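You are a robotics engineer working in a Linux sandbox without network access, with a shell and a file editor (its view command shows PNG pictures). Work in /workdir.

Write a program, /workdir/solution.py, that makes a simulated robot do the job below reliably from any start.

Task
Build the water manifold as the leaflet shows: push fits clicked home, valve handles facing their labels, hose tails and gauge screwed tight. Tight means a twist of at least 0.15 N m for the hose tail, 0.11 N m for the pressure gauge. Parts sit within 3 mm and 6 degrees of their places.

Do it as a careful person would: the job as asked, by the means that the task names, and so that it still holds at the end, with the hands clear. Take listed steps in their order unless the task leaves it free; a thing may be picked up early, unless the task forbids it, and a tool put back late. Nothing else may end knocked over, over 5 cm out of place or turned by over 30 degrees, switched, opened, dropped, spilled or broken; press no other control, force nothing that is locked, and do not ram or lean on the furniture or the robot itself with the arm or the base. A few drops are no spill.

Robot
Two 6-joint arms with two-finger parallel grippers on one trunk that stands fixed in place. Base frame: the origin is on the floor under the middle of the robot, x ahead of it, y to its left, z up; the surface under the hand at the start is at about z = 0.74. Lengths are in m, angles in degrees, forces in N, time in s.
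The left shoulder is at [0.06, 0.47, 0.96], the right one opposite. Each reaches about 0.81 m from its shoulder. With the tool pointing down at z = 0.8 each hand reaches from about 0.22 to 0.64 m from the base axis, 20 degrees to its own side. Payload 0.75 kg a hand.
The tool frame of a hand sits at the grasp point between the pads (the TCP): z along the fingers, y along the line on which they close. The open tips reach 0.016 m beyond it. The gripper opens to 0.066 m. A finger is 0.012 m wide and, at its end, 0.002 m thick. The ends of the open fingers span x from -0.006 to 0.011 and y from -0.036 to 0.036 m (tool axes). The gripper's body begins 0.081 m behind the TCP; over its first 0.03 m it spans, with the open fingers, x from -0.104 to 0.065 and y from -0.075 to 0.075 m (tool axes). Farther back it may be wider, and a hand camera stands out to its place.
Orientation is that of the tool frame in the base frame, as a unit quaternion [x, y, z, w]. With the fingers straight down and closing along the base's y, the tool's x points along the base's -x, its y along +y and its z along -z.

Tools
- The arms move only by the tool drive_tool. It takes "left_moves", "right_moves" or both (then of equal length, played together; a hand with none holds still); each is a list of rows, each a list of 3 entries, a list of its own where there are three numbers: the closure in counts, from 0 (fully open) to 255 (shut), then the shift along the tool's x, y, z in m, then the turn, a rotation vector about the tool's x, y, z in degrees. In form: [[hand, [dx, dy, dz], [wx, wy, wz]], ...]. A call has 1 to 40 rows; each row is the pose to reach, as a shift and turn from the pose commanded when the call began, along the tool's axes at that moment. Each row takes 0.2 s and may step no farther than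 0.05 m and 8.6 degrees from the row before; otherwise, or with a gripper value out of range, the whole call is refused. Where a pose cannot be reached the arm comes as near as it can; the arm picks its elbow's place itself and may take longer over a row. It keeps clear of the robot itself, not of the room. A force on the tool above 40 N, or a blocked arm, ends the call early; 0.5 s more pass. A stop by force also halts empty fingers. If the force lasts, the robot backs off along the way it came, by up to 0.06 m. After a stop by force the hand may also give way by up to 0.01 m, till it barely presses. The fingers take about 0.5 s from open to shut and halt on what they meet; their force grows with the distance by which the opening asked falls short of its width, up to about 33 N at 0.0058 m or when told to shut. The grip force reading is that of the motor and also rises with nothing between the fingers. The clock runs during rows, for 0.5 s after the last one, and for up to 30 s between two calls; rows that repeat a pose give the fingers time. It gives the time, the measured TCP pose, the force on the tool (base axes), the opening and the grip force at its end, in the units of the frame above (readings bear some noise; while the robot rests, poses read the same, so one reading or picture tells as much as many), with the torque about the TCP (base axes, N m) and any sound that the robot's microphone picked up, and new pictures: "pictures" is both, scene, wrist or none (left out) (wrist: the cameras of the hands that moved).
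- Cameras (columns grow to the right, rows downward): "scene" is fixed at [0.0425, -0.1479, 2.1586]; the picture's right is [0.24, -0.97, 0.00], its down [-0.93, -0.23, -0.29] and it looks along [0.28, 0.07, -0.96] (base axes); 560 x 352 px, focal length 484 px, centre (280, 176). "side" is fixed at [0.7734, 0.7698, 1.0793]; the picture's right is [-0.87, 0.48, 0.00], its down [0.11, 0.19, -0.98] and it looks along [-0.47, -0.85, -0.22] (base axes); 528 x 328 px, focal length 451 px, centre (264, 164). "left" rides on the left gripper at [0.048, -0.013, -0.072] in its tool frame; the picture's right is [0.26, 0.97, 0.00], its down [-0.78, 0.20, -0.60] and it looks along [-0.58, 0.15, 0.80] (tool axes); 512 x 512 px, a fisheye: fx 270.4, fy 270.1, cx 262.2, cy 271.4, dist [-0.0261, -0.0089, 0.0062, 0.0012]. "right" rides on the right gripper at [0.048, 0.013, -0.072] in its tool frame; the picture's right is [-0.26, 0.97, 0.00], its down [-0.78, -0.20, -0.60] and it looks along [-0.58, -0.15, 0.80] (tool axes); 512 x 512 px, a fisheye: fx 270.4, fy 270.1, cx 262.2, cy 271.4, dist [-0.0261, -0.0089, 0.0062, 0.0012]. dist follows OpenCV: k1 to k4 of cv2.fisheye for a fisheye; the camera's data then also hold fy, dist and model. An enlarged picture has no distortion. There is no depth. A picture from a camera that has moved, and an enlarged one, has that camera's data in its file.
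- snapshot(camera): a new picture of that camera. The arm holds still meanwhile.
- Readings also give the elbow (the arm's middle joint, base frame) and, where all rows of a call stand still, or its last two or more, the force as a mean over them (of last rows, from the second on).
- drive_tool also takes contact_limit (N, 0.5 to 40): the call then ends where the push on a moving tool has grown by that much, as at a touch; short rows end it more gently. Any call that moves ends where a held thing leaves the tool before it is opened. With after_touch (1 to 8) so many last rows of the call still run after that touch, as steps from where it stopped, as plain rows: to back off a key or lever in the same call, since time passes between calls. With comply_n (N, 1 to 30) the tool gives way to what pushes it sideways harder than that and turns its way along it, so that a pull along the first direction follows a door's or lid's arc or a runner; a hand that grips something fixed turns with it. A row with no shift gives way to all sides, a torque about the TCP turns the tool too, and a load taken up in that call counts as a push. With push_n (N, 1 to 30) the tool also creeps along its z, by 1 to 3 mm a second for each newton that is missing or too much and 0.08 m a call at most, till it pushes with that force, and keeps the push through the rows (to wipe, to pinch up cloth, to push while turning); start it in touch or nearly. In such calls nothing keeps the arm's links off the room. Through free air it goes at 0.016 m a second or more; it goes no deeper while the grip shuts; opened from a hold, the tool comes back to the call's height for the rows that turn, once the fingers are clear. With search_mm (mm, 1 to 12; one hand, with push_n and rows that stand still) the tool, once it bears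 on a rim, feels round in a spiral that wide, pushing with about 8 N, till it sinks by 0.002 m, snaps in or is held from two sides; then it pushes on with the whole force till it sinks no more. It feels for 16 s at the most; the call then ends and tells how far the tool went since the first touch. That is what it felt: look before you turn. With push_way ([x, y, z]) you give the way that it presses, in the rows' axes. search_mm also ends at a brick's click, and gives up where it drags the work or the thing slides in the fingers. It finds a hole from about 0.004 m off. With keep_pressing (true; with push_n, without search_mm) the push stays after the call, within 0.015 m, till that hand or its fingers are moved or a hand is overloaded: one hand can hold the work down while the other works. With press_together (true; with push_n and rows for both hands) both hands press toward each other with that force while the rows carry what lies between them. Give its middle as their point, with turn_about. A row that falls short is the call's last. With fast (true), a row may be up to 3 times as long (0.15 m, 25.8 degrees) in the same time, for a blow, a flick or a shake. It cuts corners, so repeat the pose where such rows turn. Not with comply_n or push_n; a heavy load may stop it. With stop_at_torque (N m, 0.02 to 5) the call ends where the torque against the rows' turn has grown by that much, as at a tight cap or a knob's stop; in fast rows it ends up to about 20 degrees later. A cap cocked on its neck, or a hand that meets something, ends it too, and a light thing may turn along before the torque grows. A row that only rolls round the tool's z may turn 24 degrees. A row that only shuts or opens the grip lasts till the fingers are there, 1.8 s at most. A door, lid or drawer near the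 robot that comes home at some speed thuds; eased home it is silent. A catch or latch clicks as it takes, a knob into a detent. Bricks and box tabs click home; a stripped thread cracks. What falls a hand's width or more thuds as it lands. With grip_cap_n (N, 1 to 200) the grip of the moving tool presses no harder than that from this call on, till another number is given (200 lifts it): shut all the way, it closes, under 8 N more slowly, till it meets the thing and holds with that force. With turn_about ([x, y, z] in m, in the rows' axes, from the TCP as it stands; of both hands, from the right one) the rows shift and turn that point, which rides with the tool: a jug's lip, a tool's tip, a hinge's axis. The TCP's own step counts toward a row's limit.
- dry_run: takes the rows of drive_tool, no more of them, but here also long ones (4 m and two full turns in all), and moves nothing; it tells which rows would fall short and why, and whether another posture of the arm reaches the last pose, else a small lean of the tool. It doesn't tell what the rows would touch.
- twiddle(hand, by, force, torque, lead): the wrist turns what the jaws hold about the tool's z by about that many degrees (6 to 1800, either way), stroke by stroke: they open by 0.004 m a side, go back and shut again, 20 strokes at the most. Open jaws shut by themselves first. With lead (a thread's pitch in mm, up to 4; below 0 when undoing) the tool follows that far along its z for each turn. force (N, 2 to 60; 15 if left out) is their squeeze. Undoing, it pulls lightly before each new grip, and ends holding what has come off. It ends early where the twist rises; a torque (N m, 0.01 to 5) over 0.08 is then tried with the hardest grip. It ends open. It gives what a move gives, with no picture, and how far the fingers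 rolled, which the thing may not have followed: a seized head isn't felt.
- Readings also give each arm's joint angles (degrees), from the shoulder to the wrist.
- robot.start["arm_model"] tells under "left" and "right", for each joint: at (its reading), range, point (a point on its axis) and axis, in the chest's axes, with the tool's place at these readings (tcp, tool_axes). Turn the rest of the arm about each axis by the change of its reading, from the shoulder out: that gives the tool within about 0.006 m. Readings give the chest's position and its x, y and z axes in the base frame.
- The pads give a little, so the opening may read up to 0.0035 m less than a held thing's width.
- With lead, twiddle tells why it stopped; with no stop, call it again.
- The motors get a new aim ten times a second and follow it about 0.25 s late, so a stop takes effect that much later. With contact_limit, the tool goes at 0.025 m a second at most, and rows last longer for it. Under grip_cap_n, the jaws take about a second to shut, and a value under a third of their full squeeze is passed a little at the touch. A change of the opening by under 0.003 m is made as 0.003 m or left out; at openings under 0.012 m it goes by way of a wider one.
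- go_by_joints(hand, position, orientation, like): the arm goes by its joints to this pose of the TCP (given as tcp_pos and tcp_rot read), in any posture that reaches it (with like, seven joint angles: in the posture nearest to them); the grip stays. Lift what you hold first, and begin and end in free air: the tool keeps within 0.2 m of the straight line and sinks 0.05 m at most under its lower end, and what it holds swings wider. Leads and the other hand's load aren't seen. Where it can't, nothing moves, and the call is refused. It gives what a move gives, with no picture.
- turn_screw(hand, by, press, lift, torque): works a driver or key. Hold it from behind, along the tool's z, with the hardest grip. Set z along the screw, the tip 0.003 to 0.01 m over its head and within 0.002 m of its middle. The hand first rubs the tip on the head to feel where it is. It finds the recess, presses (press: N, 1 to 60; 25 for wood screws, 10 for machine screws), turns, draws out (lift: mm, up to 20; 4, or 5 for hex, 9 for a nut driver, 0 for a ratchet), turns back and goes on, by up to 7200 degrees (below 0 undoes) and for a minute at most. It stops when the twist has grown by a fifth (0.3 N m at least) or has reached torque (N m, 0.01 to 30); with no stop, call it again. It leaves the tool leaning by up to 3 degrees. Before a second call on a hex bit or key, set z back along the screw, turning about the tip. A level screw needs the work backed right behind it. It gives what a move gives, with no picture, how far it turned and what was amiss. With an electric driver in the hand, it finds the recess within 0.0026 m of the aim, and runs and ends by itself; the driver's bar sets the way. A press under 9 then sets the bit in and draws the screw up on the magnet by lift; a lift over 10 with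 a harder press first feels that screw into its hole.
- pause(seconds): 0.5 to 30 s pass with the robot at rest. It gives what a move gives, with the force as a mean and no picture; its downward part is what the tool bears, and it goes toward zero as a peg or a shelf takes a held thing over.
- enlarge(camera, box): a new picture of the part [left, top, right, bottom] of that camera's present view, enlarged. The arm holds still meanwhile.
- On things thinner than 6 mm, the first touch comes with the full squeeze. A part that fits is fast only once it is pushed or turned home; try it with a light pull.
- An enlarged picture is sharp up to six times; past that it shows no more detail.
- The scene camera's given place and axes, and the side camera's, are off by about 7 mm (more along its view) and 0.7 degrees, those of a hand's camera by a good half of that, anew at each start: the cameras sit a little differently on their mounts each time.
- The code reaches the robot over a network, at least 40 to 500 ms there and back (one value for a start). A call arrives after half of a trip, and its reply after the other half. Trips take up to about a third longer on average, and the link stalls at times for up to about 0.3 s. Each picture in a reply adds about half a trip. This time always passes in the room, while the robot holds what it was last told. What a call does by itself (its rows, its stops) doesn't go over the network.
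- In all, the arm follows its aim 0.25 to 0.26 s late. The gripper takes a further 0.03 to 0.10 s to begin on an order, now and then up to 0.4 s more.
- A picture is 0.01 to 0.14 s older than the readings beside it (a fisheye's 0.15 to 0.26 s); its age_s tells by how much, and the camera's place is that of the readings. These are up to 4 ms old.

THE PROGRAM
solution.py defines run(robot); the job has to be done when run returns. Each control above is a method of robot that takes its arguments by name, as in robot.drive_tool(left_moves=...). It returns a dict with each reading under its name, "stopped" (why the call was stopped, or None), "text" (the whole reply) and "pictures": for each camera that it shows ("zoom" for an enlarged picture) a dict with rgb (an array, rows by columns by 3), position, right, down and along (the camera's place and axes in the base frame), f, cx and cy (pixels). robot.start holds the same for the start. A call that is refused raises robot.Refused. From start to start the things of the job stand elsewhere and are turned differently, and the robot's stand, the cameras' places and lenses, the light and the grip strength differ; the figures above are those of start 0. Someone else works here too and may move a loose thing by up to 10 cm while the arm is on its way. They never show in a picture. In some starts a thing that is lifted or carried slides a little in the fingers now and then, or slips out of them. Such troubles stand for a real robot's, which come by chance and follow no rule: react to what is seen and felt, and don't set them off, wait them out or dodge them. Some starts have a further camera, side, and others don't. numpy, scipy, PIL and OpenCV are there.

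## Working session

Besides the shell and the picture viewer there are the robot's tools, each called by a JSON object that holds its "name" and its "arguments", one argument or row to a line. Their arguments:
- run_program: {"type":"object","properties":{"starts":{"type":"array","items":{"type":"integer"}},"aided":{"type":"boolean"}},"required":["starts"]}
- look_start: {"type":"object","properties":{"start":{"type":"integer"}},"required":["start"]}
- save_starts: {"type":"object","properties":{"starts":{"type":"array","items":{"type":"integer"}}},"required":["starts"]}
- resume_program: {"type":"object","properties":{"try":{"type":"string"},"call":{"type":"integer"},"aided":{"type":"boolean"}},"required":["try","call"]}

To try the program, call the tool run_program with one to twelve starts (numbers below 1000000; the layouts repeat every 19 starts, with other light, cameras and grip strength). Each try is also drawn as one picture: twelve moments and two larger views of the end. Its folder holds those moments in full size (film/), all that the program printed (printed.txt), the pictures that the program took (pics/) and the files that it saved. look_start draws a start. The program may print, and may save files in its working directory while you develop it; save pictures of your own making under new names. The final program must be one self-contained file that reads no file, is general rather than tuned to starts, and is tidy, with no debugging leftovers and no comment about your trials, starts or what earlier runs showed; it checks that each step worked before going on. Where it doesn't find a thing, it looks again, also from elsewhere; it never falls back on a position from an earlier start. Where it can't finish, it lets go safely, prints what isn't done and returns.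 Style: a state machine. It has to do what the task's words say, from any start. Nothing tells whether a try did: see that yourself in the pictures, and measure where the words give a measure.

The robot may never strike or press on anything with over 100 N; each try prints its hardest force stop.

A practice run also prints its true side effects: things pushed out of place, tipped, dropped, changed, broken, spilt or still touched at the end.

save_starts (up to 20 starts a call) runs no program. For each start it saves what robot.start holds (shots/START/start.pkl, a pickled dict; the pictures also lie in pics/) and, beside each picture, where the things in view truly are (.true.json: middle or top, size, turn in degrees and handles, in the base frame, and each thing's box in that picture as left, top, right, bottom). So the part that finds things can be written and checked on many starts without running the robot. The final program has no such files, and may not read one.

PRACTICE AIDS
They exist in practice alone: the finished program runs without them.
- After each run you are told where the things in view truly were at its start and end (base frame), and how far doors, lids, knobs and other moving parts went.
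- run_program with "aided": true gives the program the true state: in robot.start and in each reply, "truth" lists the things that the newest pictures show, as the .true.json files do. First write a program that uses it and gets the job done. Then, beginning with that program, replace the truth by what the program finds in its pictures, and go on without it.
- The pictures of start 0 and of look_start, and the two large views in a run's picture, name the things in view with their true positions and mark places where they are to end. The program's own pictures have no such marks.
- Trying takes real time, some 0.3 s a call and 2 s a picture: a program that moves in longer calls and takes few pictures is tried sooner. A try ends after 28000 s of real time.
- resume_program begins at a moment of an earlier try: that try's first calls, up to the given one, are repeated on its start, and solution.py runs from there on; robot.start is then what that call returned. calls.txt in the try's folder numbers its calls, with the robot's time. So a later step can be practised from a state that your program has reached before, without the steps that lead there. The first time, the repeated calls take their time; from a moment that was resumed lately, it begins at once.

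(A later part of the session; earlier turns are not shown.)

```bash
cd /workdir; ls; wc -l src/*; cat src/80_builder.py
```

```text
build.py
dev
pics
runs
shots
solution.py
src
start0
   113 src/00_geometry.py
   159 src/10_shapes.py
   202 src/20_fitting.py
   241 src/30_models.py
   249 src/40_arm.py
   402 src/50_planning.py
   275 src/60_survey.py
   374 src/70_hands.py
   384 src/80_builder.py
  2399 total
# -------------------------------------------------------------------------- the state machine
Thread = collections.namedtuple('Thread', 'pitch turn force torque')
THREADS = {TAIL: Thread(1.9 * MM, 1140, 28, 0.21),      # its turn till tight, the push and the twist to tighten with
           GAUGE: Thread(1.34 * MM, 1080, 14, 0.16)}
PUSHES = (6, 12, 18, 24, 28, 32, 35, 38)
HANDLE_LEAD = 2.5       # a valve is set this far ahead, since tightening its hose tail drags it back
WASHER_DROP = 6 * MM    # a washer's seat lies so deep that the fingers let it go this far above
MOST_TROUBLES, MOST_PICKS = 12, 16      # for one place in the manifold


class Slot:
    """A place in the manifold: where its part ends (goal), where the hand brings it (target), and that part."""

    def __init__(self, kind, below=None, socket=0):
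        self.kind, self.below = kind, below
        top = below.goal @ shift(z=below.kind.length) if below else shift(*np.array([SOCKET_X, socket, SOCKET_TOP]) * MM)
        self.goal = top @ shift(z=-kind.seat)
        self.target = self.goal @ shift(z=WASHER_DROP * (kind is WASHER)) @ rz(HANDLE_LEAD * (kind in VALVES))
        self.part, self.done = None, False
        self.turned = self.troubles = self.picks = 0

    @property
    def name(self):
        return self.kind.name + (f' on the {self.valve.kind.name}' if self.valve and self.valve is not self else '')

    @property
    def valve(self):
        return self if self.kind in VALVES else self.below and self.below.valve


def leaflet_steps():
    """The slots, grouped by the steps of the leaflet."""
    risers = [Slot(kind, socket=y) for kind, y in zip(RISERS + [ADAPTOR], SOCKET_Y)]
    valves = [Slot(kind, riser) for kind, riser in zip(VALVES, risers)]
    washers = [Slot(WASHER, valve) for valve in valves]
    tails = [Slot(TAIL, washer) for washer in reversed(washers)]
    return [risers, valves, washers, tails, [Slot(GAUGE, risers[-1])]]


class Builder:
    """Each state is a method that does one thing, checks it and gives the next state.

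    A state that goes wrong raises Trouble, which leads to the state recover."""

    def __init__(self, robot):
        self.robot = robot
        self.arms = [Arm(robot, side, shift(0.5, 0, TABLE_HEIGHT)) for side in SHOULDER]
        self.plan = Planner(self.arms)
        self.hands = Hands(robot, self.plan)
        self.steps = leaflet_steps()
        self.slots = [slot for step in self.steps for slot in step]
        self.slot, self.leg = self.slots[0], None
        self.sightings = {}         # the board's pose in the frame of each fixed camera
        self.vetted = set()         # loose parts that can still be taken when their turn comes

    def run(self):
        state = self.start
        while state:
            log('##', state.__name__, self.slot.name)  #dev
            try:
                state = state()
            except (Trouble, self.robot.Refused, ValueError, IndexError) as trouble:
                print(f'{self.slot.name}: {trouble}')
                log('TROUBLE', trouble if isinstance(trouble, Trouble) else traceback.format_exc())  #dev
                self.slot.troubles += 1
                state = self.recover if self.slot.troubles < MOST_TROUBLES + 3 else None
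        undone = [slot.name for slot in self.slots if not slot.done]
        print('Not done: ' + ', '.join(undone) if undone else 'The manifold is built.')

    def loose(self):
        return [part for part in self.plan.parts if part.state == 'loose']

    def missing(self):
        """The kinds of the parts whose whereabouts are not known, one entry for each."""
        counts = collections.Counter(slot.kind for slot in self.slots)
        return list((counts - collections.Counter(part.kind for part in self.plan.parts)).elements())

    # ------------------------------------------------------------------------ finding things
    def start(self):
        for arm in self.arms:
            arm.go(PARKED)
        return self.survey

    def survey(self):
        """Finds the board, the leaflet and the loose parts with a fixed camera."""
        self.hands.park(*self.arms)
        for camera in (name for name in ('scene', 'side') if name in self.robot.start['pictures']):
            view = View(self.robot.snapshot(camera=camera)['pictures'][camera])
            seen = find_board(view)
            if seen is not None:
                break
        else:
            raise Trouble('the board is not seen')
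        sharp = stitched_view(self.robot, camera, view, seen)
        seen = refine([sharp], BOARD, seen, spread(2, 0.2), [(TABLE, seen)], pitch=6).T
        self.follow_board(camera, level_board(view, seen))
        evidence = Evidence(sharp, seen, [(self.hands.fixed() + TRIM, seen)] + self.hands.scenery(seen, *self.loose()))
        leaflet = evidence.leaflet()
        self.plan.leaflet = [box((0, 30), (-215, 215), (-10, 305)).moved(leaflet)]
        evidence.explain([cuboid(*LEAFLET, 'paper')], leaflet)
        for part in self.loose():
            if evidence.hides(part.kind, part.T) > 0.35 or evidence.cover(part.kind, part.T) > 0.4:
                evidence.explain(part.solids, part.T)
            else:
                self.plan.parts.remove(part)
        self.plan.parts += evidence.parts(self.missing())
        log('survey', len(self.plan.parts), 'missing', [kind.name for kind in self.missing()])  #dev
        return self.calibrate if any(arm.mount is None for arm in self.arms) else self.choose

    def follow_board(self, camera, board):
        """Lets the arms know where the board is, or how it has slid since this camera last saw it."""
        slide = inv(self.sightings.get(camera, board)) @ board
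        log('board', board[:2, 3].round(3), show(slide))  #dev
        for arm in self.arms:
            arm.board = arm.board @ slide if self.sightings else board
            arm.cov[6:, 6:] += np.diag(untwist(slide) ** 2)
        self.sightings[camera] = board

    def calibrate(self):
        """Each arm looks at the board from three sides."""
        for arm, side in zip(self.arms, (1, -1)):
            for target, azimuth, lean in (((-0.07, 0.18, 0.02), -20, 15), ((0.01, 0.08, 0.06), -10, 45),
                                          ((-0.03, 0.15, 0.02), -70, 30)):
                self.hands.go_and_look([arm], np.multiply(target, (1, side, 1)), azimuth * side, lean, 0.16)
            log('calibrated', arm.side, arm.offsets.round(2))  #dev
            if arm.mount is None:
                raise Trouble(f'the {arm.side} hand cannot look at the board')
        return self.choose

    def search(self):
        """Looks over the board through the hands' cameras for a part that the fixed camera does not show."""
        spots = list(itertools.product((0.11, -0.13), (0.12, -0.12, 0.35, -0.35)))
        for x, y in spots[::-1 if self.slot.troubles % 2 else 1]:
            arm, view = self.hands.go_and_look(self.arms, (x, y, 0.02), 0, 10, 0.2)
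            if arm:
                self.plan.parts += self.hands.evidence(arm, view).parts(self.missing())
                if any(part.kind is self.slot.kind for part in self.loose()):
                    return self.choose
        self.slot.troubles += 3
        raise Trouble('it is nowhere to be seen')

    # ------------------------------------------------------------------------------ deciding
    def choose(self):
        """Picks the next place in the leaflet's order, and the next leg of a part's way to it."""
        step = next((step for step in self.steps if not all(slot.done for slot in step)), [])
        slots = [slot for slot in step if not slot.done and slot.troubles < MOST_TROUBLES and slot.picks < MOST_PICKS]
        if not slots:
            return self.finish
        self.slot = slot = min(slots, key=lambda slot: slot.troubles // 3)
        if slot.part:
            return self.secure
        parts = sorted((p for p in self.loose() if p.kind is slot.kind), key=lambda p: norm(p.middle - slot.goal[:3, 3]))
        if not parts:
            return self.search
        self.leg = self.early_leg(step) or self.next_leg(parts) or self.clearing_leg(parts)
        if not self.leg:
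            self.plan.parts.remove(parts[0])
            raise Trouble('there is no way to take it')
        log('== leg', self.leg.part.kind.name, round(self.leg.cost, 1), self.leg.arm.side, self.leg.place is slot.target, (self.leg.part.middle * 1000).round(), (self.leg.place[:3, 3] * 1000).round())  #dev
        return self.pick

    def next_leg(self, parts):
        legs = []
        for part in parts:
            legs.append(self.plan.route(part, self.slot.target))
            if legs[-1].cost < 5:
                break
        best = min(legs, key=lambda leg: leg.cost)
        return best if best.arm else None

    def last_slot(self, kind):
        return [slot for slot in self.slots if slot.kind is kind and not slot.part][-1]

    def early_leg(self, step):
        """Moves a part of a later step out from where the growing manifold would shut it in."""
        for part in self.loose():
            if part not in self.vetted and self.last_slot(part.kind) not in step:
                self.vetted.add(part)
                slot = self.last_slot(part.kind)
                later = [b.moved(s.goal) for s in self.slots[:self.slots.index(slot)] if not s.part for b in s.kind.blocks]
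                now = self.plan.obstacles(part)
                then = self.plan.least_pick_cost(part, now + later)
                if then > 8 and then > self.plan.least_pick_cost(part, now) + 3:
                    leg = self.plan.route(part, slot.target, later=later)
                    if leg.arm:
                        self.vetted.remove(part)
                        return leg
        return None

    def clearing_leg(self, parts):
        """Moves another loose part out of the way of one that is wanted."""
        for part in parts:
            near = sorted((p for p in self.loose() if p is not part and norm(p.middle - part.middle) < 0.2),
                          key=lambda p: norm(p.middle - part.middle))
            zone = [drum(0, 25, 90).moved(shift(*part.middle[:2]))]
            for spared in [[p] for p in near] + [near] * (len(near) > 1):
                if self.plan.route(part, self.slot.target, spared).arm:
                    for other in spared:
                        leg = self.plan.route(other, self.last_slot(other.kind).target, later=zone)
                        if leg.arm:
                            return leg
        return None

    # ------------------------------------------------------------------------- moving a part
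    def pick(self):
        _, part, arm, place = self.leg
        self.slot.picks += 1
        if not self.hands.pick(arm, part, place, place is self.slot.target):
            return self.choose
        if place is not self.slot.target:
            return self.set_down
        return self.drop_in if part.kind is WASHER else self.fit

    def set_down(self):
        self.hands.set_down(self.leg.arm, self.leg.place)
        return self.choose

    def fit(self):
        """Pushes the held part home till it snaps, or stands it on its thread."""
        hands, arm, slot, kind, part = self.hands, self.leg.arm, self.slot, self.slot.kind, self.leg.part
        thread, carrier = THREADS.get(kind), (slot.valve if kind is TAIL else slot.below)
        for nudge in (0, 1.5 * MM, -1.5 * MM):
            place, aside, opening = hands.offer(arm, slot.target, kind.seat, carrier and carrier.part)
            mouth = shift(*aside + nudge * unit(place[:2, 3] - arm.camera()[:2, 3])) @ place
            hands.enter(arm, mouth, kind.seat, 0.003 if kind is GAUGE else 0.007)
            arm.heard = ''
            for force in PUSHES if thread is None else (2, 4, 6):
                inside = hands.height(arm, place) < kind.seat - 0.004
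                if 'snap' in arm.heard or (force > 24 and not inside):
                    break
                hands.push(arm, place if inside else mouth, force)
            hands.ease(arm)
            height = hands.height(arm, place)
            state(arm, hands, place, 'eased')  #dev
            if 'snap' in arm.heard if thread is None else height < kind.seat - 2.5 * MM:
                slot.part, slot.turned = part, 0
                hands.let_go(arm, opening, 'laid' if thread else 'fast')
                part.T = upright_to(part.T, shift(z=thread.pitch * thread.turn / 360 if thread else 0) @ slot.goal)
                return self.check_fit
            arm.line(lifted(place) @ inv(hands.in_hand), pace=0.004)
            if kind is RISERS[0] and height < 0.004:        # its band is so near its middle that its ends look alike
                hands.in_hand, part.tried = kind.reversed(hands.in_hand), True
                raise Trouble('it does not snap in with this end')
        raise Trouble('it does not go home')

    def drop_in(self):
        """Lets the held washer go in the valve's mouth, with the fingers just clear of the rim."""
        hands, arm, slot = self.hands, self.leg.arm, self.slot
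        height = min(WASHER_DROP + np.array([-1.5, 0, 1.5, 3]) * MM, key=lambda h: h / MM + self.plan.placing(
            arm, hands.held, hands.in_hand, hands.width, shift(z=h) @ slot.goal, True)[0])
        place, aside, opening = hands.offer(arm, shift(z=height) @ slot.goal, WASHER.seat - height, slot.below.part)
        hands.enter(arm, shift(*aside) @ place, WASHER.seat - height, WASHER.seat - height)
        slot.part = hands.held
        hands.let_go(arm, opening, 'laid')
        slot.part.T = slot.goal
        return self.check_fit

    def check_fit(self):
        """Makes sure by a picture that the part stands where it was left."""
        slot, part = self.slot, self.slot.part
        T = self.inspect(self.leg.arm, slot)
        if T is None or norm(T[:3, 3] - part.T[:3, 3]) > 0.004 or angle_between(T[:3, 2], [0, 0, 1]) > 10:
            slot.part, part.state = None, 'loose'
            if T is None:
                self.plan.parts.remove(part)
            else:
                part.T = T
            raise Trouble('it does not sit in its place')
        part.T = upright_to(T, part.T)
        return self.secure

    def inspect(self, arm, slot):
        """Measures the part in a slot from where the arm is, or else from in front; gives its pose or None."""
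        T, sure = self.hands.see_standing(arm, slot.part, slot.goal) if arm else (None, False)
        facing = T is None or slot.kind.is_round or abs(heading(T[:3, 0])) < 20
        if T is None or (facing and not sure and not slot.kind.is_round):
            arm, _ = self.hands.go_and_look(self.arms, slot.part.middle, 0, 50, 0.08)
            T = self.hands.see_standing(arm, slot.part, slot.goal)[0] if arm else T
        return T

    # ---------------------------------------------------------------------------- turning it
    def secure(self):
        """Leads on to what a part still needs once it is in its place."""
        if self.slot.kind in VALVES:
            return self.face_label
        if self.slot.kind in THREADS:
            return self.screw if self.slot.part.state == 'laid' else self.check_tight
        self.slot.done = True
        return self.choose

    def turn_valve(self, slot, target, within):
        """Turns a valve on its riser till its handle is seen to point that way."""
        part = slot.part
        for _ in range(8):
            angle = wrap(target - heading(part.T[:3, 0]))
            if abs(angle) < within:
                return
            stroke = self.hands.take_standing(part, angle)
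            part.T = part.T @ rz(self.hands.wrench_on(stroke, part.kind, stroke.angle, 2)[0])
            self.hands.withdraw(stroke.arm, stroke.opening)
            self.see_valve(stroke.arm, slot)
        raise Trouble(f'the handle of the {part.kind.name} does not face its label')

    def see_valve(self, arm, slot):
        T = self.inspect(arm, slot)
        if T is None or abs(T[2, 3] - slot.goal[2, 3]) > 0.003:
            raise Trouble(f'the {slot.kind.name} is not seen in its place')
        slot.part.T = upright_to(T, slot.goal)

    def face_label(self):
        if self.slot.troubles:
            self.see_valve(None, self.slot)
        self.turn_valve(self.slot, HANDLE_LEAD, 2)
        self.slot.done = True
        return self.choose

    def screw(self):
        """Screws a part down stroke by stroke, the last of them slowly, till the twist stops two in a row.

        Bearing down on it keeps the push fit below from turning along."""
        slot, part, thread = self.slot, self.slot.part, THREADS[self.slot.kind]
        stroke, stops = self.hands.take_standing(part, -thread.turn), 0
        while stops < 2 or (stops < 4 and slot.turned < thread.turn - 10):
            free = thread.turn - 70 - slot.turned
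            if free < -400:
                raise Trouble('its thread does not take')
            if free > 10 and not stops:
                options = dict(angle=max(stroke.angle, -free), force=9, stop_at_torque=0.15)
            else:
                options = dict(angle=max(stroke.angle, -20 if stops else -58), force=thread.force,
                               stop_at_torque=thread.torque, pace=1.0 if stops else 1.5)
            turned, stopped = self.hands.wrench_on(stroke, part.kind, **options)
            stops = (stops if turned > -12 else 0) + 1 if stopped else 0
            slot.turned -= turned
            sunk = shift(z=max(turned / 360 * thread.pitch, slot.goal[2, 3] - part.T[2, 3]))
            part.T, stroke = sunk @ part.T, stroke._replace(axis=sunk @ stroke.axis, tool=sunk @ stroke.tool)
            self.hands.swing(stroke, turned, 0, pictures='wrist')  #dev
            tell(stroke.arm, part, f'total {slot.turned:.0f}')  #dev
            turned = 0  #dev
            self.hands.swing(stroke, turned, 0)
        self.hands.withdraw(stroke.arm, stroke.opening)
        T = self.inspect(stroke.arm, slot)
        if T is None or T[2, 3] - slot.goal[2, 3] > 2.5 * MM:
            raise Trouble('it jams before it is home')
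        part.T, part.state = slot.goal, 'fast'
        return self.check_tight

    def check_tight(self):
        """Turns the valve under a hose tail back to its label, should tightening have dragged it too far."""
        if self.slot.valve:
            self.see_valve(None, self.slot.valve)
            self.turn_valve(self.slot.valve, 0, 3.5)
        self.slot.done = True
        return self.choose

    # ------------------------------------------------------------------- trouble, and the end
    def recover(self):
        """Puts a held part back and frees the hand, so that everything can be looked at anew."""
        hands = self.hands
        self.plan.regret()
        for arm in (arm for arm in self.arms if np.abs(arm.q - PARKED).max() > 5):
            part = hands.held
            if part and arm.opening > hands.width / 2:
                try:
                    hands.put_back(arm)
                    continue
                except Trouble as trouble:
                    print(f'The {part.kind.name} could not be put back: {trouble}')
            if hands.held:
                hands.held = None
                self.plan.parts.remove(part)
            arm.grip(min(arm.opening + 0.008, WIDEST), 200, hold=1)
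            if clearance(arm.tool()[None], arm.opening, SUPPORTS + self.plan.obstacles())[0] < 0.015:
                away = backed_off(arm.tool())
                if np.isfinite(joint_cost(arm.joints(away))):
                    arm.line(away, pace=0.014)
        return self.survey if self.slot.troubles <= MOST_TROUBLES else self.choose

    def finish(self):
        self.hands.park(*self.arms)


def run(robot):
    Builder(robot).run()
```

```bash
cd /workdir; cat src/70_hands.py
```

```text
# ------------------------------------------------------------------------------------ looking
PARKED = np.array([84.0, -40, 128, 0, 88, 0])
LEAST_SHARE, GOOD_SHARE = 0.35, 0.6         # of a part's edges, for it to count as seen, and as seen beyond doubt


class Eyes:
    """Measures through the cameras of the hands, and keeps track of what a hand holds."""

    def __init__(self, robot, plan):
        self.robot, self.plan, self.arms = robot, plan, plan.arms
        self.held = self.in_hand = None     # the part in a hand, and its pose in the tool's frame

    def find_mount(self, arm):
        """Where the hand camera really sits, from where it sees the open finger tips.

        The brighter of two pictures, pixel by pixel, leaves little but the fingers dark."""
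        picture = dict(arm.grip(WIDEST, 200, hold=1, pictures='wrist')['pictures'][arm.side])
        if self.robot.start[arm.side + '_opening'] > WIDEST - MM and arm.side in self.robot.start['pictures']:
            picture['rgb'] = np.maximum(picture['rgb'], self.robot.start['pictures'][arm.side]['rgb'])
        view = View(picture)
        stated = inv(view.stated) @ forward(arm.side, arm.q)
        tips = finger_solids(WIDEST, FINGER[:2], 0)
        starts = [search([view], tips, shift(z=k * 0.006) @ stated, spread(3, 0.1, inv(stated))) for k in range(-2, 3)]
        fits = [refine([view], tips, stated, spread(4, 0.3, inv(stated)), start=start) for start in starts]
        arm.mount = max(fits, key=lambda fit: fit.share).T
        log('mount', arm.side, [round(fit.share, 2) for fit in fits], show(inv(stated) @ arm.mount))  #dev

    def fixed(self, *spared):
        """The solids of the board, with the bodies of the parts that are fast on it."""
        return BOARD + [p.solids[0].moved(p.T) for p in self.plan.parts if p.state == 'fast' and p not in spared]

    def scenery(self, seen, *spared):
        """What a camera that sees the board at that pose may see besides the fixed solids."""
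        parts = [p for p in self.plan.parts if p not in spared and p is not self.held]
        return [(TABLE, seen)] + [(p.solids[p.state == 'fast':], seen @ p.T) for p in parts]

    def around(self, arm, *spared):
        """The same for a hand's camera, with the fingers and what they hold."""
        bodies = self.scenery(inv(arm.camera()), *spared) + [(finger_solids(arm.opening), arm.mount)]
        if self.held and self.held not in spared:
            bodies.append((self.held.solids, arm.mount @ self.in_hand))
        return bodies

    def evidence(self, arm, view, *spared):
        seen = inv(arm.camera())
        evidence = Evidence(view, seen, [(self.fixed(*spared) + TRIM, seen)] + self.around(arm, *spared), arm.tint)
        arm.tint = evidence.tint
        return evidence

    def fit(self, arm, view, part, T, doubt):
        """Fits a part that is expected at T on the board; gives its pose there and the fit."""
        seen = inv(arm.camera())
        fit = align([view], part.solids, seen @ T, doubt, self.around(arm, part) + [(self.fixed(part), seen)])
        return arm.camera() @ fit.T, fit

    def look(self, arm):
        """Takes a picture once the arm is at rest, and corrects the arm's calibration by the board in it."""
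        if arm.side not in arm.reply.get('pictures', {}):
            arm.send([arm.command] * 2, pictures='wrist')
        view = View(arm.reply['pictures'][arm.side])
        doubt = 2 * arm.board_doubt() + spread(1.5, 0.5, arm.tool())
        at_hand = adjoint(inv(arm.tool())) @ doubt @ adjoint(inv(arm.tool())).T
        unsure = np.trace(at_hand[:3, :3]) > (4.5 * MM) ** 2
        for method in (refine, align)[int(unsure):]:
            fit = method([view], self.fixed(), inv(arm.camera()), doubt, self.around(arm))
            log('    look', arm.side, method.__name__, round(fit.share, 2), round(fit.count), show(inv(arm.tool()) @ arm.camera() @ fit.T @ arm.tool()))  #dev
            if fit.share > 0.55 and fit.count > 60:
                arm.calibrate(fit)
                break
        return view

    def close_up(self, arm, view, points, margin):
        """An enlarged picture of some points on the board, with a margin around them."""
        seen = apply(inv(arm.camera()), np.reshape(points, (-1, 3)))
        uv, reach = view.project(seen), view.f * margin / norm(seen, axis=1)[:, None]
        low, high = (uv - reach).min(0), (uv + reach).max(0)
        half = np.clip((high - low).max() / 2, 45, 150)
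        corner = np.clip((low + high) / 2 - half, 0, view.size - 2 * half)
        box = np.r_[corner, corner + 2 * half].round().astype(int).tolist()
        return View(self.robot.enlarge(camera=arm.side, box=box)['pictures']['zoom'])

    def locate(self, arm, part):
        """Corrects a resting part's pose by a close look, or forgets the part if it is not there."""
        kind, view = part.kind, self.look(arm)
        for _ in range(3):
            before = part.middle
            close = self.evidence(arm, self.close_up(arm, view, before, kind.size + 0.015), part)
            guesses = [part.T, *part.others] + [kind.reversed(part.T)] * (kind.family == 'riser')
            poses, share = close.judge(kind, [guesses], 4)
            log('locate', kind.name, close.table, round(close.cover(kind, poses[0]), 2), show(inv(shift(*before)) @ poses[0] @ inv(part.T) @ shift(*before)))  #dev
            if share < GOOD_SHARE:
                options = [close.measure(kind, close.scan(kind, seed)) for seed in close.seeds(kind)[:2]]
                poses, share = close.judge(kind, [[poses[0]] + [found[0] for found, _ in options]], 2)
                log('  again', close.table, round(close.cover(kind, poses[0]), 2), show(inv(shift(*before)) @ poses[0] @ inv(part.T) @ shift(*before)))  #dev
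            note_fit(self, arm, close.view, part, part.T, poses[0], share)  #dev
            if share < LEAST_SHARE or close.cover(kind, poses[0]) < 0.05:
                break
            swapped = part.tried and poses[0][:3, 2] @ part.T[:3, 2] < 0
            part.T, part.others = kind.reversed(poses[0]) if swapped else poses[0], ()
            tell(arm, part)  #dev
            if norm(part.middle - before) < 0.008:
                return
        self.plan.parts.remove(part)
        self.plan.mirages.append(part)
        raise Trouble(f'the {kind.name} is not where it was seen')

    def see_held(self, arm, view, mm, degrees):
        """Measures how the held part sits between the fingers; it may have slid there."""
        part, T = self.held, arm.tool() @ self.in_hand
        close, fits = self.close_up(arm, view, apply(T, part.kind.corners), 0.008), []
        for mm, degrees, discount in ((mm, degrees, 0), (6, 14, 0.06)):
            doubt = spread([mm, 0.5, mm], [1, degrees, 1], inv(self.in_hand))
            found, fit = self.fit(arm, close, part, T, doubt + spread(0, [0, 0, degrees * (not part.kind.is_round)]))
            log('held', part.kind.name, round(fit.share, 2), round(fit.count), show(inv(arm.tool()) @ found @ inv(self.in_hand)))  #dev
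            fits.append((fit.share - discount, found))
            if fit.share > GOOD_SHARE + 0.1:
                break
        share, found = max(fits, key=lambda option: option[0])
        note_fit(self, arm, close, part, T, found, share)  #dev
        if share < LEAST_SHARE:
            raise Trouble(f'the {part.kind.name} is not seen in the hand')
        self.in_hand = inv(arm.tool()) @ found

    def see_manifold(self, arm, view, point, reach=0.03):
        """How far from its nominal place this arm now finds a point of the manifold, and the close-up of it."""
        close = self.close_up(arm, view, point, reach)
        doubt = arm.board_doubt() + spread(0.7, 0.1, shift(*point))
        fit = refine([view, close], self.fixed(), inv(arm.camera()), doubt, self.around(arm), reaches=(6, 3))
        log('    shift', round(fit.share, 2), round(fit.count), ((apply(arm.camera() @ fit.T, point) - point) * 1000).round(1))  #dev
        if fit.share < LEAST_SHARE:
            raise Trouble('the manifold is not where it was seen')
        return shift(*apply(arm.camera() @ fit.T, point) - point), close

    def see_standing(self, arm, part, goal):
        """Measures a part that stands in or near its place; gives its pose and whether it showed beyond doubt."""
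        kind = part.kind
        moved, close = self.see_manifold(arm, self.look(arm), part.middle, kind.size + 0.008)
        T = moved @ upright_to(part.T, shift(*goal[:2, 3], part.T[2, 3]))
        if not kind.is_round:
            evidence = self.evidence(arm, close, part)
            T = T @ rz(max(np.arange(-180, 180, 6.0), key=lambda a: evidence.handle(kind, T @ rz(a)) - abs(a) / 400))
        options = [self.fit(arm, close, part, T, spread([1, 1, 2.5], [1.5, 1.5, 5]))]
        if kind is WASHER and options[0][1].share < GOOD_SHARE:
            options += [self.fit(arm, close, part, T @ rz(a) @ WEDGED, spread(1.5, 8, shift(*kind.middle)))
                        for a in AZIMUTHS[::3]]
        found, fit = max(options, key=lambda option: option[1].share + 0.1 * (option is options[0]))
        sure = fit.share > 0.55
        if not kind.is_round:
            sure = sure and fit.cov[5, 5] < rad(0.5) ** 2 and evidence.handle(kind, found) > 0.1
        log('  standing', kind.name, [round(o[1].share, 2) for o in options], sure, 0 if kind.is_round else round(evidence.handle(kind, found), 2), show(inv(goal) @ inv(moved) @ found), deg(np.sqrt(fit.cov[5, 5])).round(2))  #dev
        note_fit(self, arm, close, part, T, found, fit.share)  #dev
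        tell(arm, part)  #dev
        return (inv(moved) @ found, sure) if fit.share > LEAST_SHARE else (None, False)


# ----------------------------------------------------------------------------------- handling
Stroke = collections.namedtuple('Stroke', 'arm axis tool width opening angle')


class Hands(Eyes):
    """Moves the arms among the parts, and the parts with them."""

    def __init__(self, robot, plan):
        super().__init__(robot, plan)
        self.width = self.taken_at = None   # of the grip on the held part

    def travel(self, arm, q):
        """Takes an arm to joint angles by a free path, with the other arm out of the way."""
        if not np.isfinite(q).all():
            raise Trouble(f'the {arm.side} arm cannot reach there')
        if q is not PARKED:
            self.park(*(other for other in self.arms if other is not arm))
        for stop in self.plan.path(arm, q, [part_spheres(self.held.kind, self.in_hand)] if self.held else []):
            if self.held:
                arm.glide(stop)
            else:
                arm.go(stop)

    def park(self, *arms):
        for arm in arms:
            if np.abs(arm.q - PARKED).max() > 5:
                self.travel(arm, PARKED)

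    def go_and_look(self, arms, target, azimuth, lean, distance):
        """Points the best placed of the arms' cameras at a target; gives that arm and its view."""
        views = [self.plan.viewpoint(arm, target, azimuth, lean, distance) for arm in arms]
        (cost, q), arm = min(zip(views, arms), key=lambda option: option[0][0])
        if np.isinf(cost):
            return None, None
        self.travel(arm, q)
        if arm.mount is None:
            self.find_mount(arm)
        return arm, self.look(arm)

    def approach(self, arm, tool, q, opening):
        """Brings the open fingers before a grip."""
        self.travel(arm, arm.joints(backed_off(tool), q[4] < 0))
        arm.grip(opening, 200, hold=1, pictures='wrist')

    @staticmethod
    def reach(arm, tool):
        """Moves the open fingers in around a part."""
        arm.line(tool @ shift(z=-0.03))
        arm.line(tool, pace=0.012)
        if norm(arm.tool()[:3, 3] - tool[:3, 3]) > 0.007:
            raise Trouble(f'something is in the way of the {arm.side} hand')
        miss = arm.settle(np.zeros(3), tool[:3, 3], 1.2 * MM, 2)
        log('   reach miss', (miss * 1000).round(1), 'lean', angle_between(tool[:3, 2], [0, 0, -1]).round(), arm.q.round())  #dev

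    @staticmethod
    def clasp(arm, kind, width):
        """Shuts the fingers on a part."""
        arm.grip(0, kind.squeeze, hold=1)
        if not -0.007 < arm.opening - width < 0.003:
            raise Trouble(f'the fingers did not close on the {kind.name}')

    @staticmethod
    def withdraw(arm, opening):
        """Opens the fingers and backs away along them."""
        arm.grip(opening, 200, hold=1)
        arm.line(backed_off(arm.tool()), pace=0.014, hold=2, pictures='wrist')

    def pick(self, arm, part, place, fitting):
        """Takes a part with a grip that suits the place it is bound for, and lifts it.

        Gives False if a close look shows that it lies otherwise, so that there is no such grip."""
        kind, near = part.kind, None
        for _ in range(5):
            grip = self.plan.grip(arm, part, place, fitting, near)
            if grip is None:
                return False
            tool, q, self.width, opening = grip
            if near is not None and np.abs(q - near).max() < 20:
                break
            self.approach(arm, tool, q, opening)
            self.locate(arm, part)
            near = q
        else:
            raise Trouble(f'the {kind.name} looks different from each side')
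        if abs(arm.opening - opening) > 2 * MM:
            arm.grip(opening)
        self.reach(arm, tool)
        self.clasp(arm, kind, self.width)
        log('pick', kind.name, arm.side, 'width', self.width, arm.opening, arm.reply[arm.side + '_finger_force'])  #dev
        self.held, self.in_hand, self.taken_at, part.state = part, inv(tool) @ part.T, (tool, q), 'held'
        if kind is WASHER:
            across, squash = self.in_hand[1, :3] * [1, 1, 0], 1 - (arm.opening + 0.5 * MM) / self.width
            part.solids = [WASHER.solids[0].moved(pose(np.eye(3) - squash * np.outer(across, across), (0, 0, 0)))]
        arm.line(lifted(arm.tool()), pace=0.015, hold=2, pictures='wrist')
        self.see_held(arm, self.look(arm), 3, 6)
        return True

    def carry(self, arm, place, height, fitting=False):
        """Brings the held part over a place; gives the tool's pose there and how wide to open."""
        cost, tool, q, opening = self.plan.placing(arm, self.held, self.in_hand, self.width, place, fitting)
        if np.isinf(cost):
            raise Trouble(f'the {self.held.kind.name} cannot be held at its place')
        self.travel(arm, arm.joints(lifted(tool), q[4] < 0))
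        arm.line(shift(z=height) @ tool, hold=2, pictures='wrist')
        return tool, opening

    def let_go(self, arm, opening, state):
        part = self.held
        part.T, part.state, part.solids, self.held = arm.tool() @ self.in_hand, state, part.kind.solids, None
        self.withdraw(arm, opening)

    def lower(self, arm, T, opening):
        """Lets the held part down till it rests at T, and leaves it there."""
        part, low = self.held, shift(z=-0.3 * MM) @ T
        arm.line(low @ inv(self.in_hand), pace=0.005)
        miss = arm.settle(self.in_hand[:3, 3], low[:3, 3], MM, 2)
        log('set down', (miss * 1000).round(1), arm.force.round(1))  #dev
        self.let_go(arm, opening, 'loose')
        part.T = T

    def set_down(self, arm, place):
        part = self.held
        tool, opening = self.carry(arm, place, 0.015)
        self.see_held(arm, self.look(arm), 1.5, 3)
        self.lower(arm, upright_to(tool @ self.in_hand, place), opening)
        self.locate(arm, part)

    def put_back(self, arm):
        """Returns the held part to where it was taken."""
        tool, q = self.taken_at
        self.travel(arm, arm.joints(lifted(tool), q[4] < 0))
        corners = apply(tool @ self.in_hand, self.held.kind.corners)
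        rise = np.clip((ground(corners[:, :2], -2 * MM) - corners[:, 2]).max(), 0, 0.02)
        self.lower(arm, shift(z=rise) @ tool @ self.in_hand, open_width(self.width, FINGER_GAPS[1]))

    def offer(self, arm, goal, height, carrier):
        """Holds the part over the mouth of its place, which lies so high over the goal and may be a carrier's.

        Gives the part's pose at the goal as this arm finds it, the mouth's offset and how wide to open there."""
        tool, opening = self.carry(arm, goal, height + 0.008, True)
        view = self.look(arm)
        self.see_held(arm, view, 1.5, 3)
        moved, close = self.see_manifold(arm, view, goal[:3, 3] + [0, 0, height - 0.012])
        aside = np.zeros(2)
        if carrier:
            socket = inv(carrier.T) @ shift(*carrier.T[:2, 3], SOCKET_TOP * MM)
            found, fit = self.fit(arm, close, carrier, moved @ carrier.T, spread(0.3, [1, 1, 0.5], socket))
            aside = (apply(found @ inv(carrier.T), carrier.mouth) - apply(moved, carrier.mouth))[:2] * (fit.share > 0.5)
            log('    carrier', round(fit.share, 2), (aside * 1000).round(1))  #dev
        return upright_to(tool @ self.in_hand, moved @ goal), aside, opening

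    def enter(self, arm, place, height, depth):
        """Lines the held part up so high over a place, and lowers it by the depth."""
        arm.line(shift(z=height + 0.003) @ place @ inv(self.in_hand), pace=0.004)
        arm.settle(self.in_hand[:3, 3], place[:3, 3] + [0, 0, height + 0.002], 0.8 * MM, 2)
        state(arm, self, place, 'offered')  #dev
        arm.line(shift(z=height - depth) @ place @ inv(self.in_hand), pace=0.003)
        state(arm, self, place, 'lowered')  #dev

    def height(self, arm, place):
        return (arm.tool() @ self.in_hand)[2, 3] - place[2, 3]

    @staticmethod
    def bearing_down(arm, axis, force):
        """The wrench about the TCP of a push down an upright axis."""
        return np.r_[0, 0, -force, np.cross(axis[:3, 3] - arm.tool()[:3, 3], [0, 0, -force])]

    def push(self, arm, place, force):
        """Pushes the held part a step down toward its place, with about that force."""
        tool = shift(z=self.height(arm, place) - 0.003) @ place @ inv(self.in_hand)
        arm.follow([arm.joints(tool)], hold=1, wrench=self.bearing_down(arm, place, force))
        state(arm, self, place, f'push {force}')  #dev
        if arm.opening < self.width / 2:
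            raise Trouble(f'the {self.held.kind.name} slipped out of the fingers')

    @staticmethod
    def ease(arm):
        """Takes the push off, and leaves the hand where it is."""
        arm.way *= 0.3
        arm.follow([arm.q], wrench=np.zeros(6))

    def take_standing(self, part, angle):
        """Puts open fingers around a part on the manifold, to turn it by the angle or a part of it."""
        stroke = self.plan.stroke(part, angle)
        if stroke is None:
            raise Trouble(f'no grip to turn the {part.kind.name}')
        arm, tool, q, width, opening, angle = stroke
        self.approach(arm, tool, q, opening)
        moved = self.see_manifold(arm, self.look(arm), part.middle - [0, 0, 0.012])[0]
        self.reach(arm, moved @ tool)
        log('  stroke', arm.side, 'width', width, 'angle', round(angle, 1))  #dev
        return Stroke(arm, moved @ part.T, moved @ tool, width, opening, angle)

    @staticmethod
    def swing(stroke, start, end, pace=6.5, **options):
        """Turns the hand about the stroke's axis from one angle to another; gives the angle reached."""
        arm, axis, tool = stroke[:3]
        angles = np.linspace(start, end, int(abs(end - start) / pace) + 2)[1:]
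        arm.follow(arm.joints(axis @ rz(angles) @ inv(axis) @ tool), **options)
        middle = (start + end) / 2
        return middle + wrap(heading((arm.tool() @ inv(tool))[:3, 0]) - middle)

    def wrench_on(self, stroke, kind, angle, force, **options):
        """Grips, bears down, turns and lets go; gives the angle turned and whether the twist stopped the turn."""
        arm = stroke.arm
        self.clasp(arm, kind, stroke.width)
        for share in (0.5, 1) if force > 10 else ():
            stroke = stroke._replace(tool=shift(z=-0.5 * MM) @ stroke.tool)
            self.swing(stroke, 0, 0, hold=1, wrench=self.bearing_down(arm, stroke.axis, share * force))
        before = arm.torque[2], arm.force[2]  #dev
        turned = self.swing(stroke, 0, angle, wrench=self.bearing_down(arm, stroke.axis, force), **options)
        stopped = arm.reply['stopped']
        log(f'  turned {turned:.1f} of {angle:.1f} F{force} {bool(stopped)} tz {before[0]:.2f} {arm.torque[2]:.2f} Fz {before[1]:.0f} {arm.force[2]:.0f}', show(inv(stroke.axis @ rz(turned)) @ arm.tool() @ inv(stroke.tool) @ stroke.axis), arm.opening)  #dev
        if stopped and 'torque' not in stopped:
            raise Trouble(f'the {arm.side} arm was {stopped}')
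        if not stopped:
            self.ease(arm)
        arm.grip(stroke.opening, 200, hold=1)
        return turned, bool(stopped)
```

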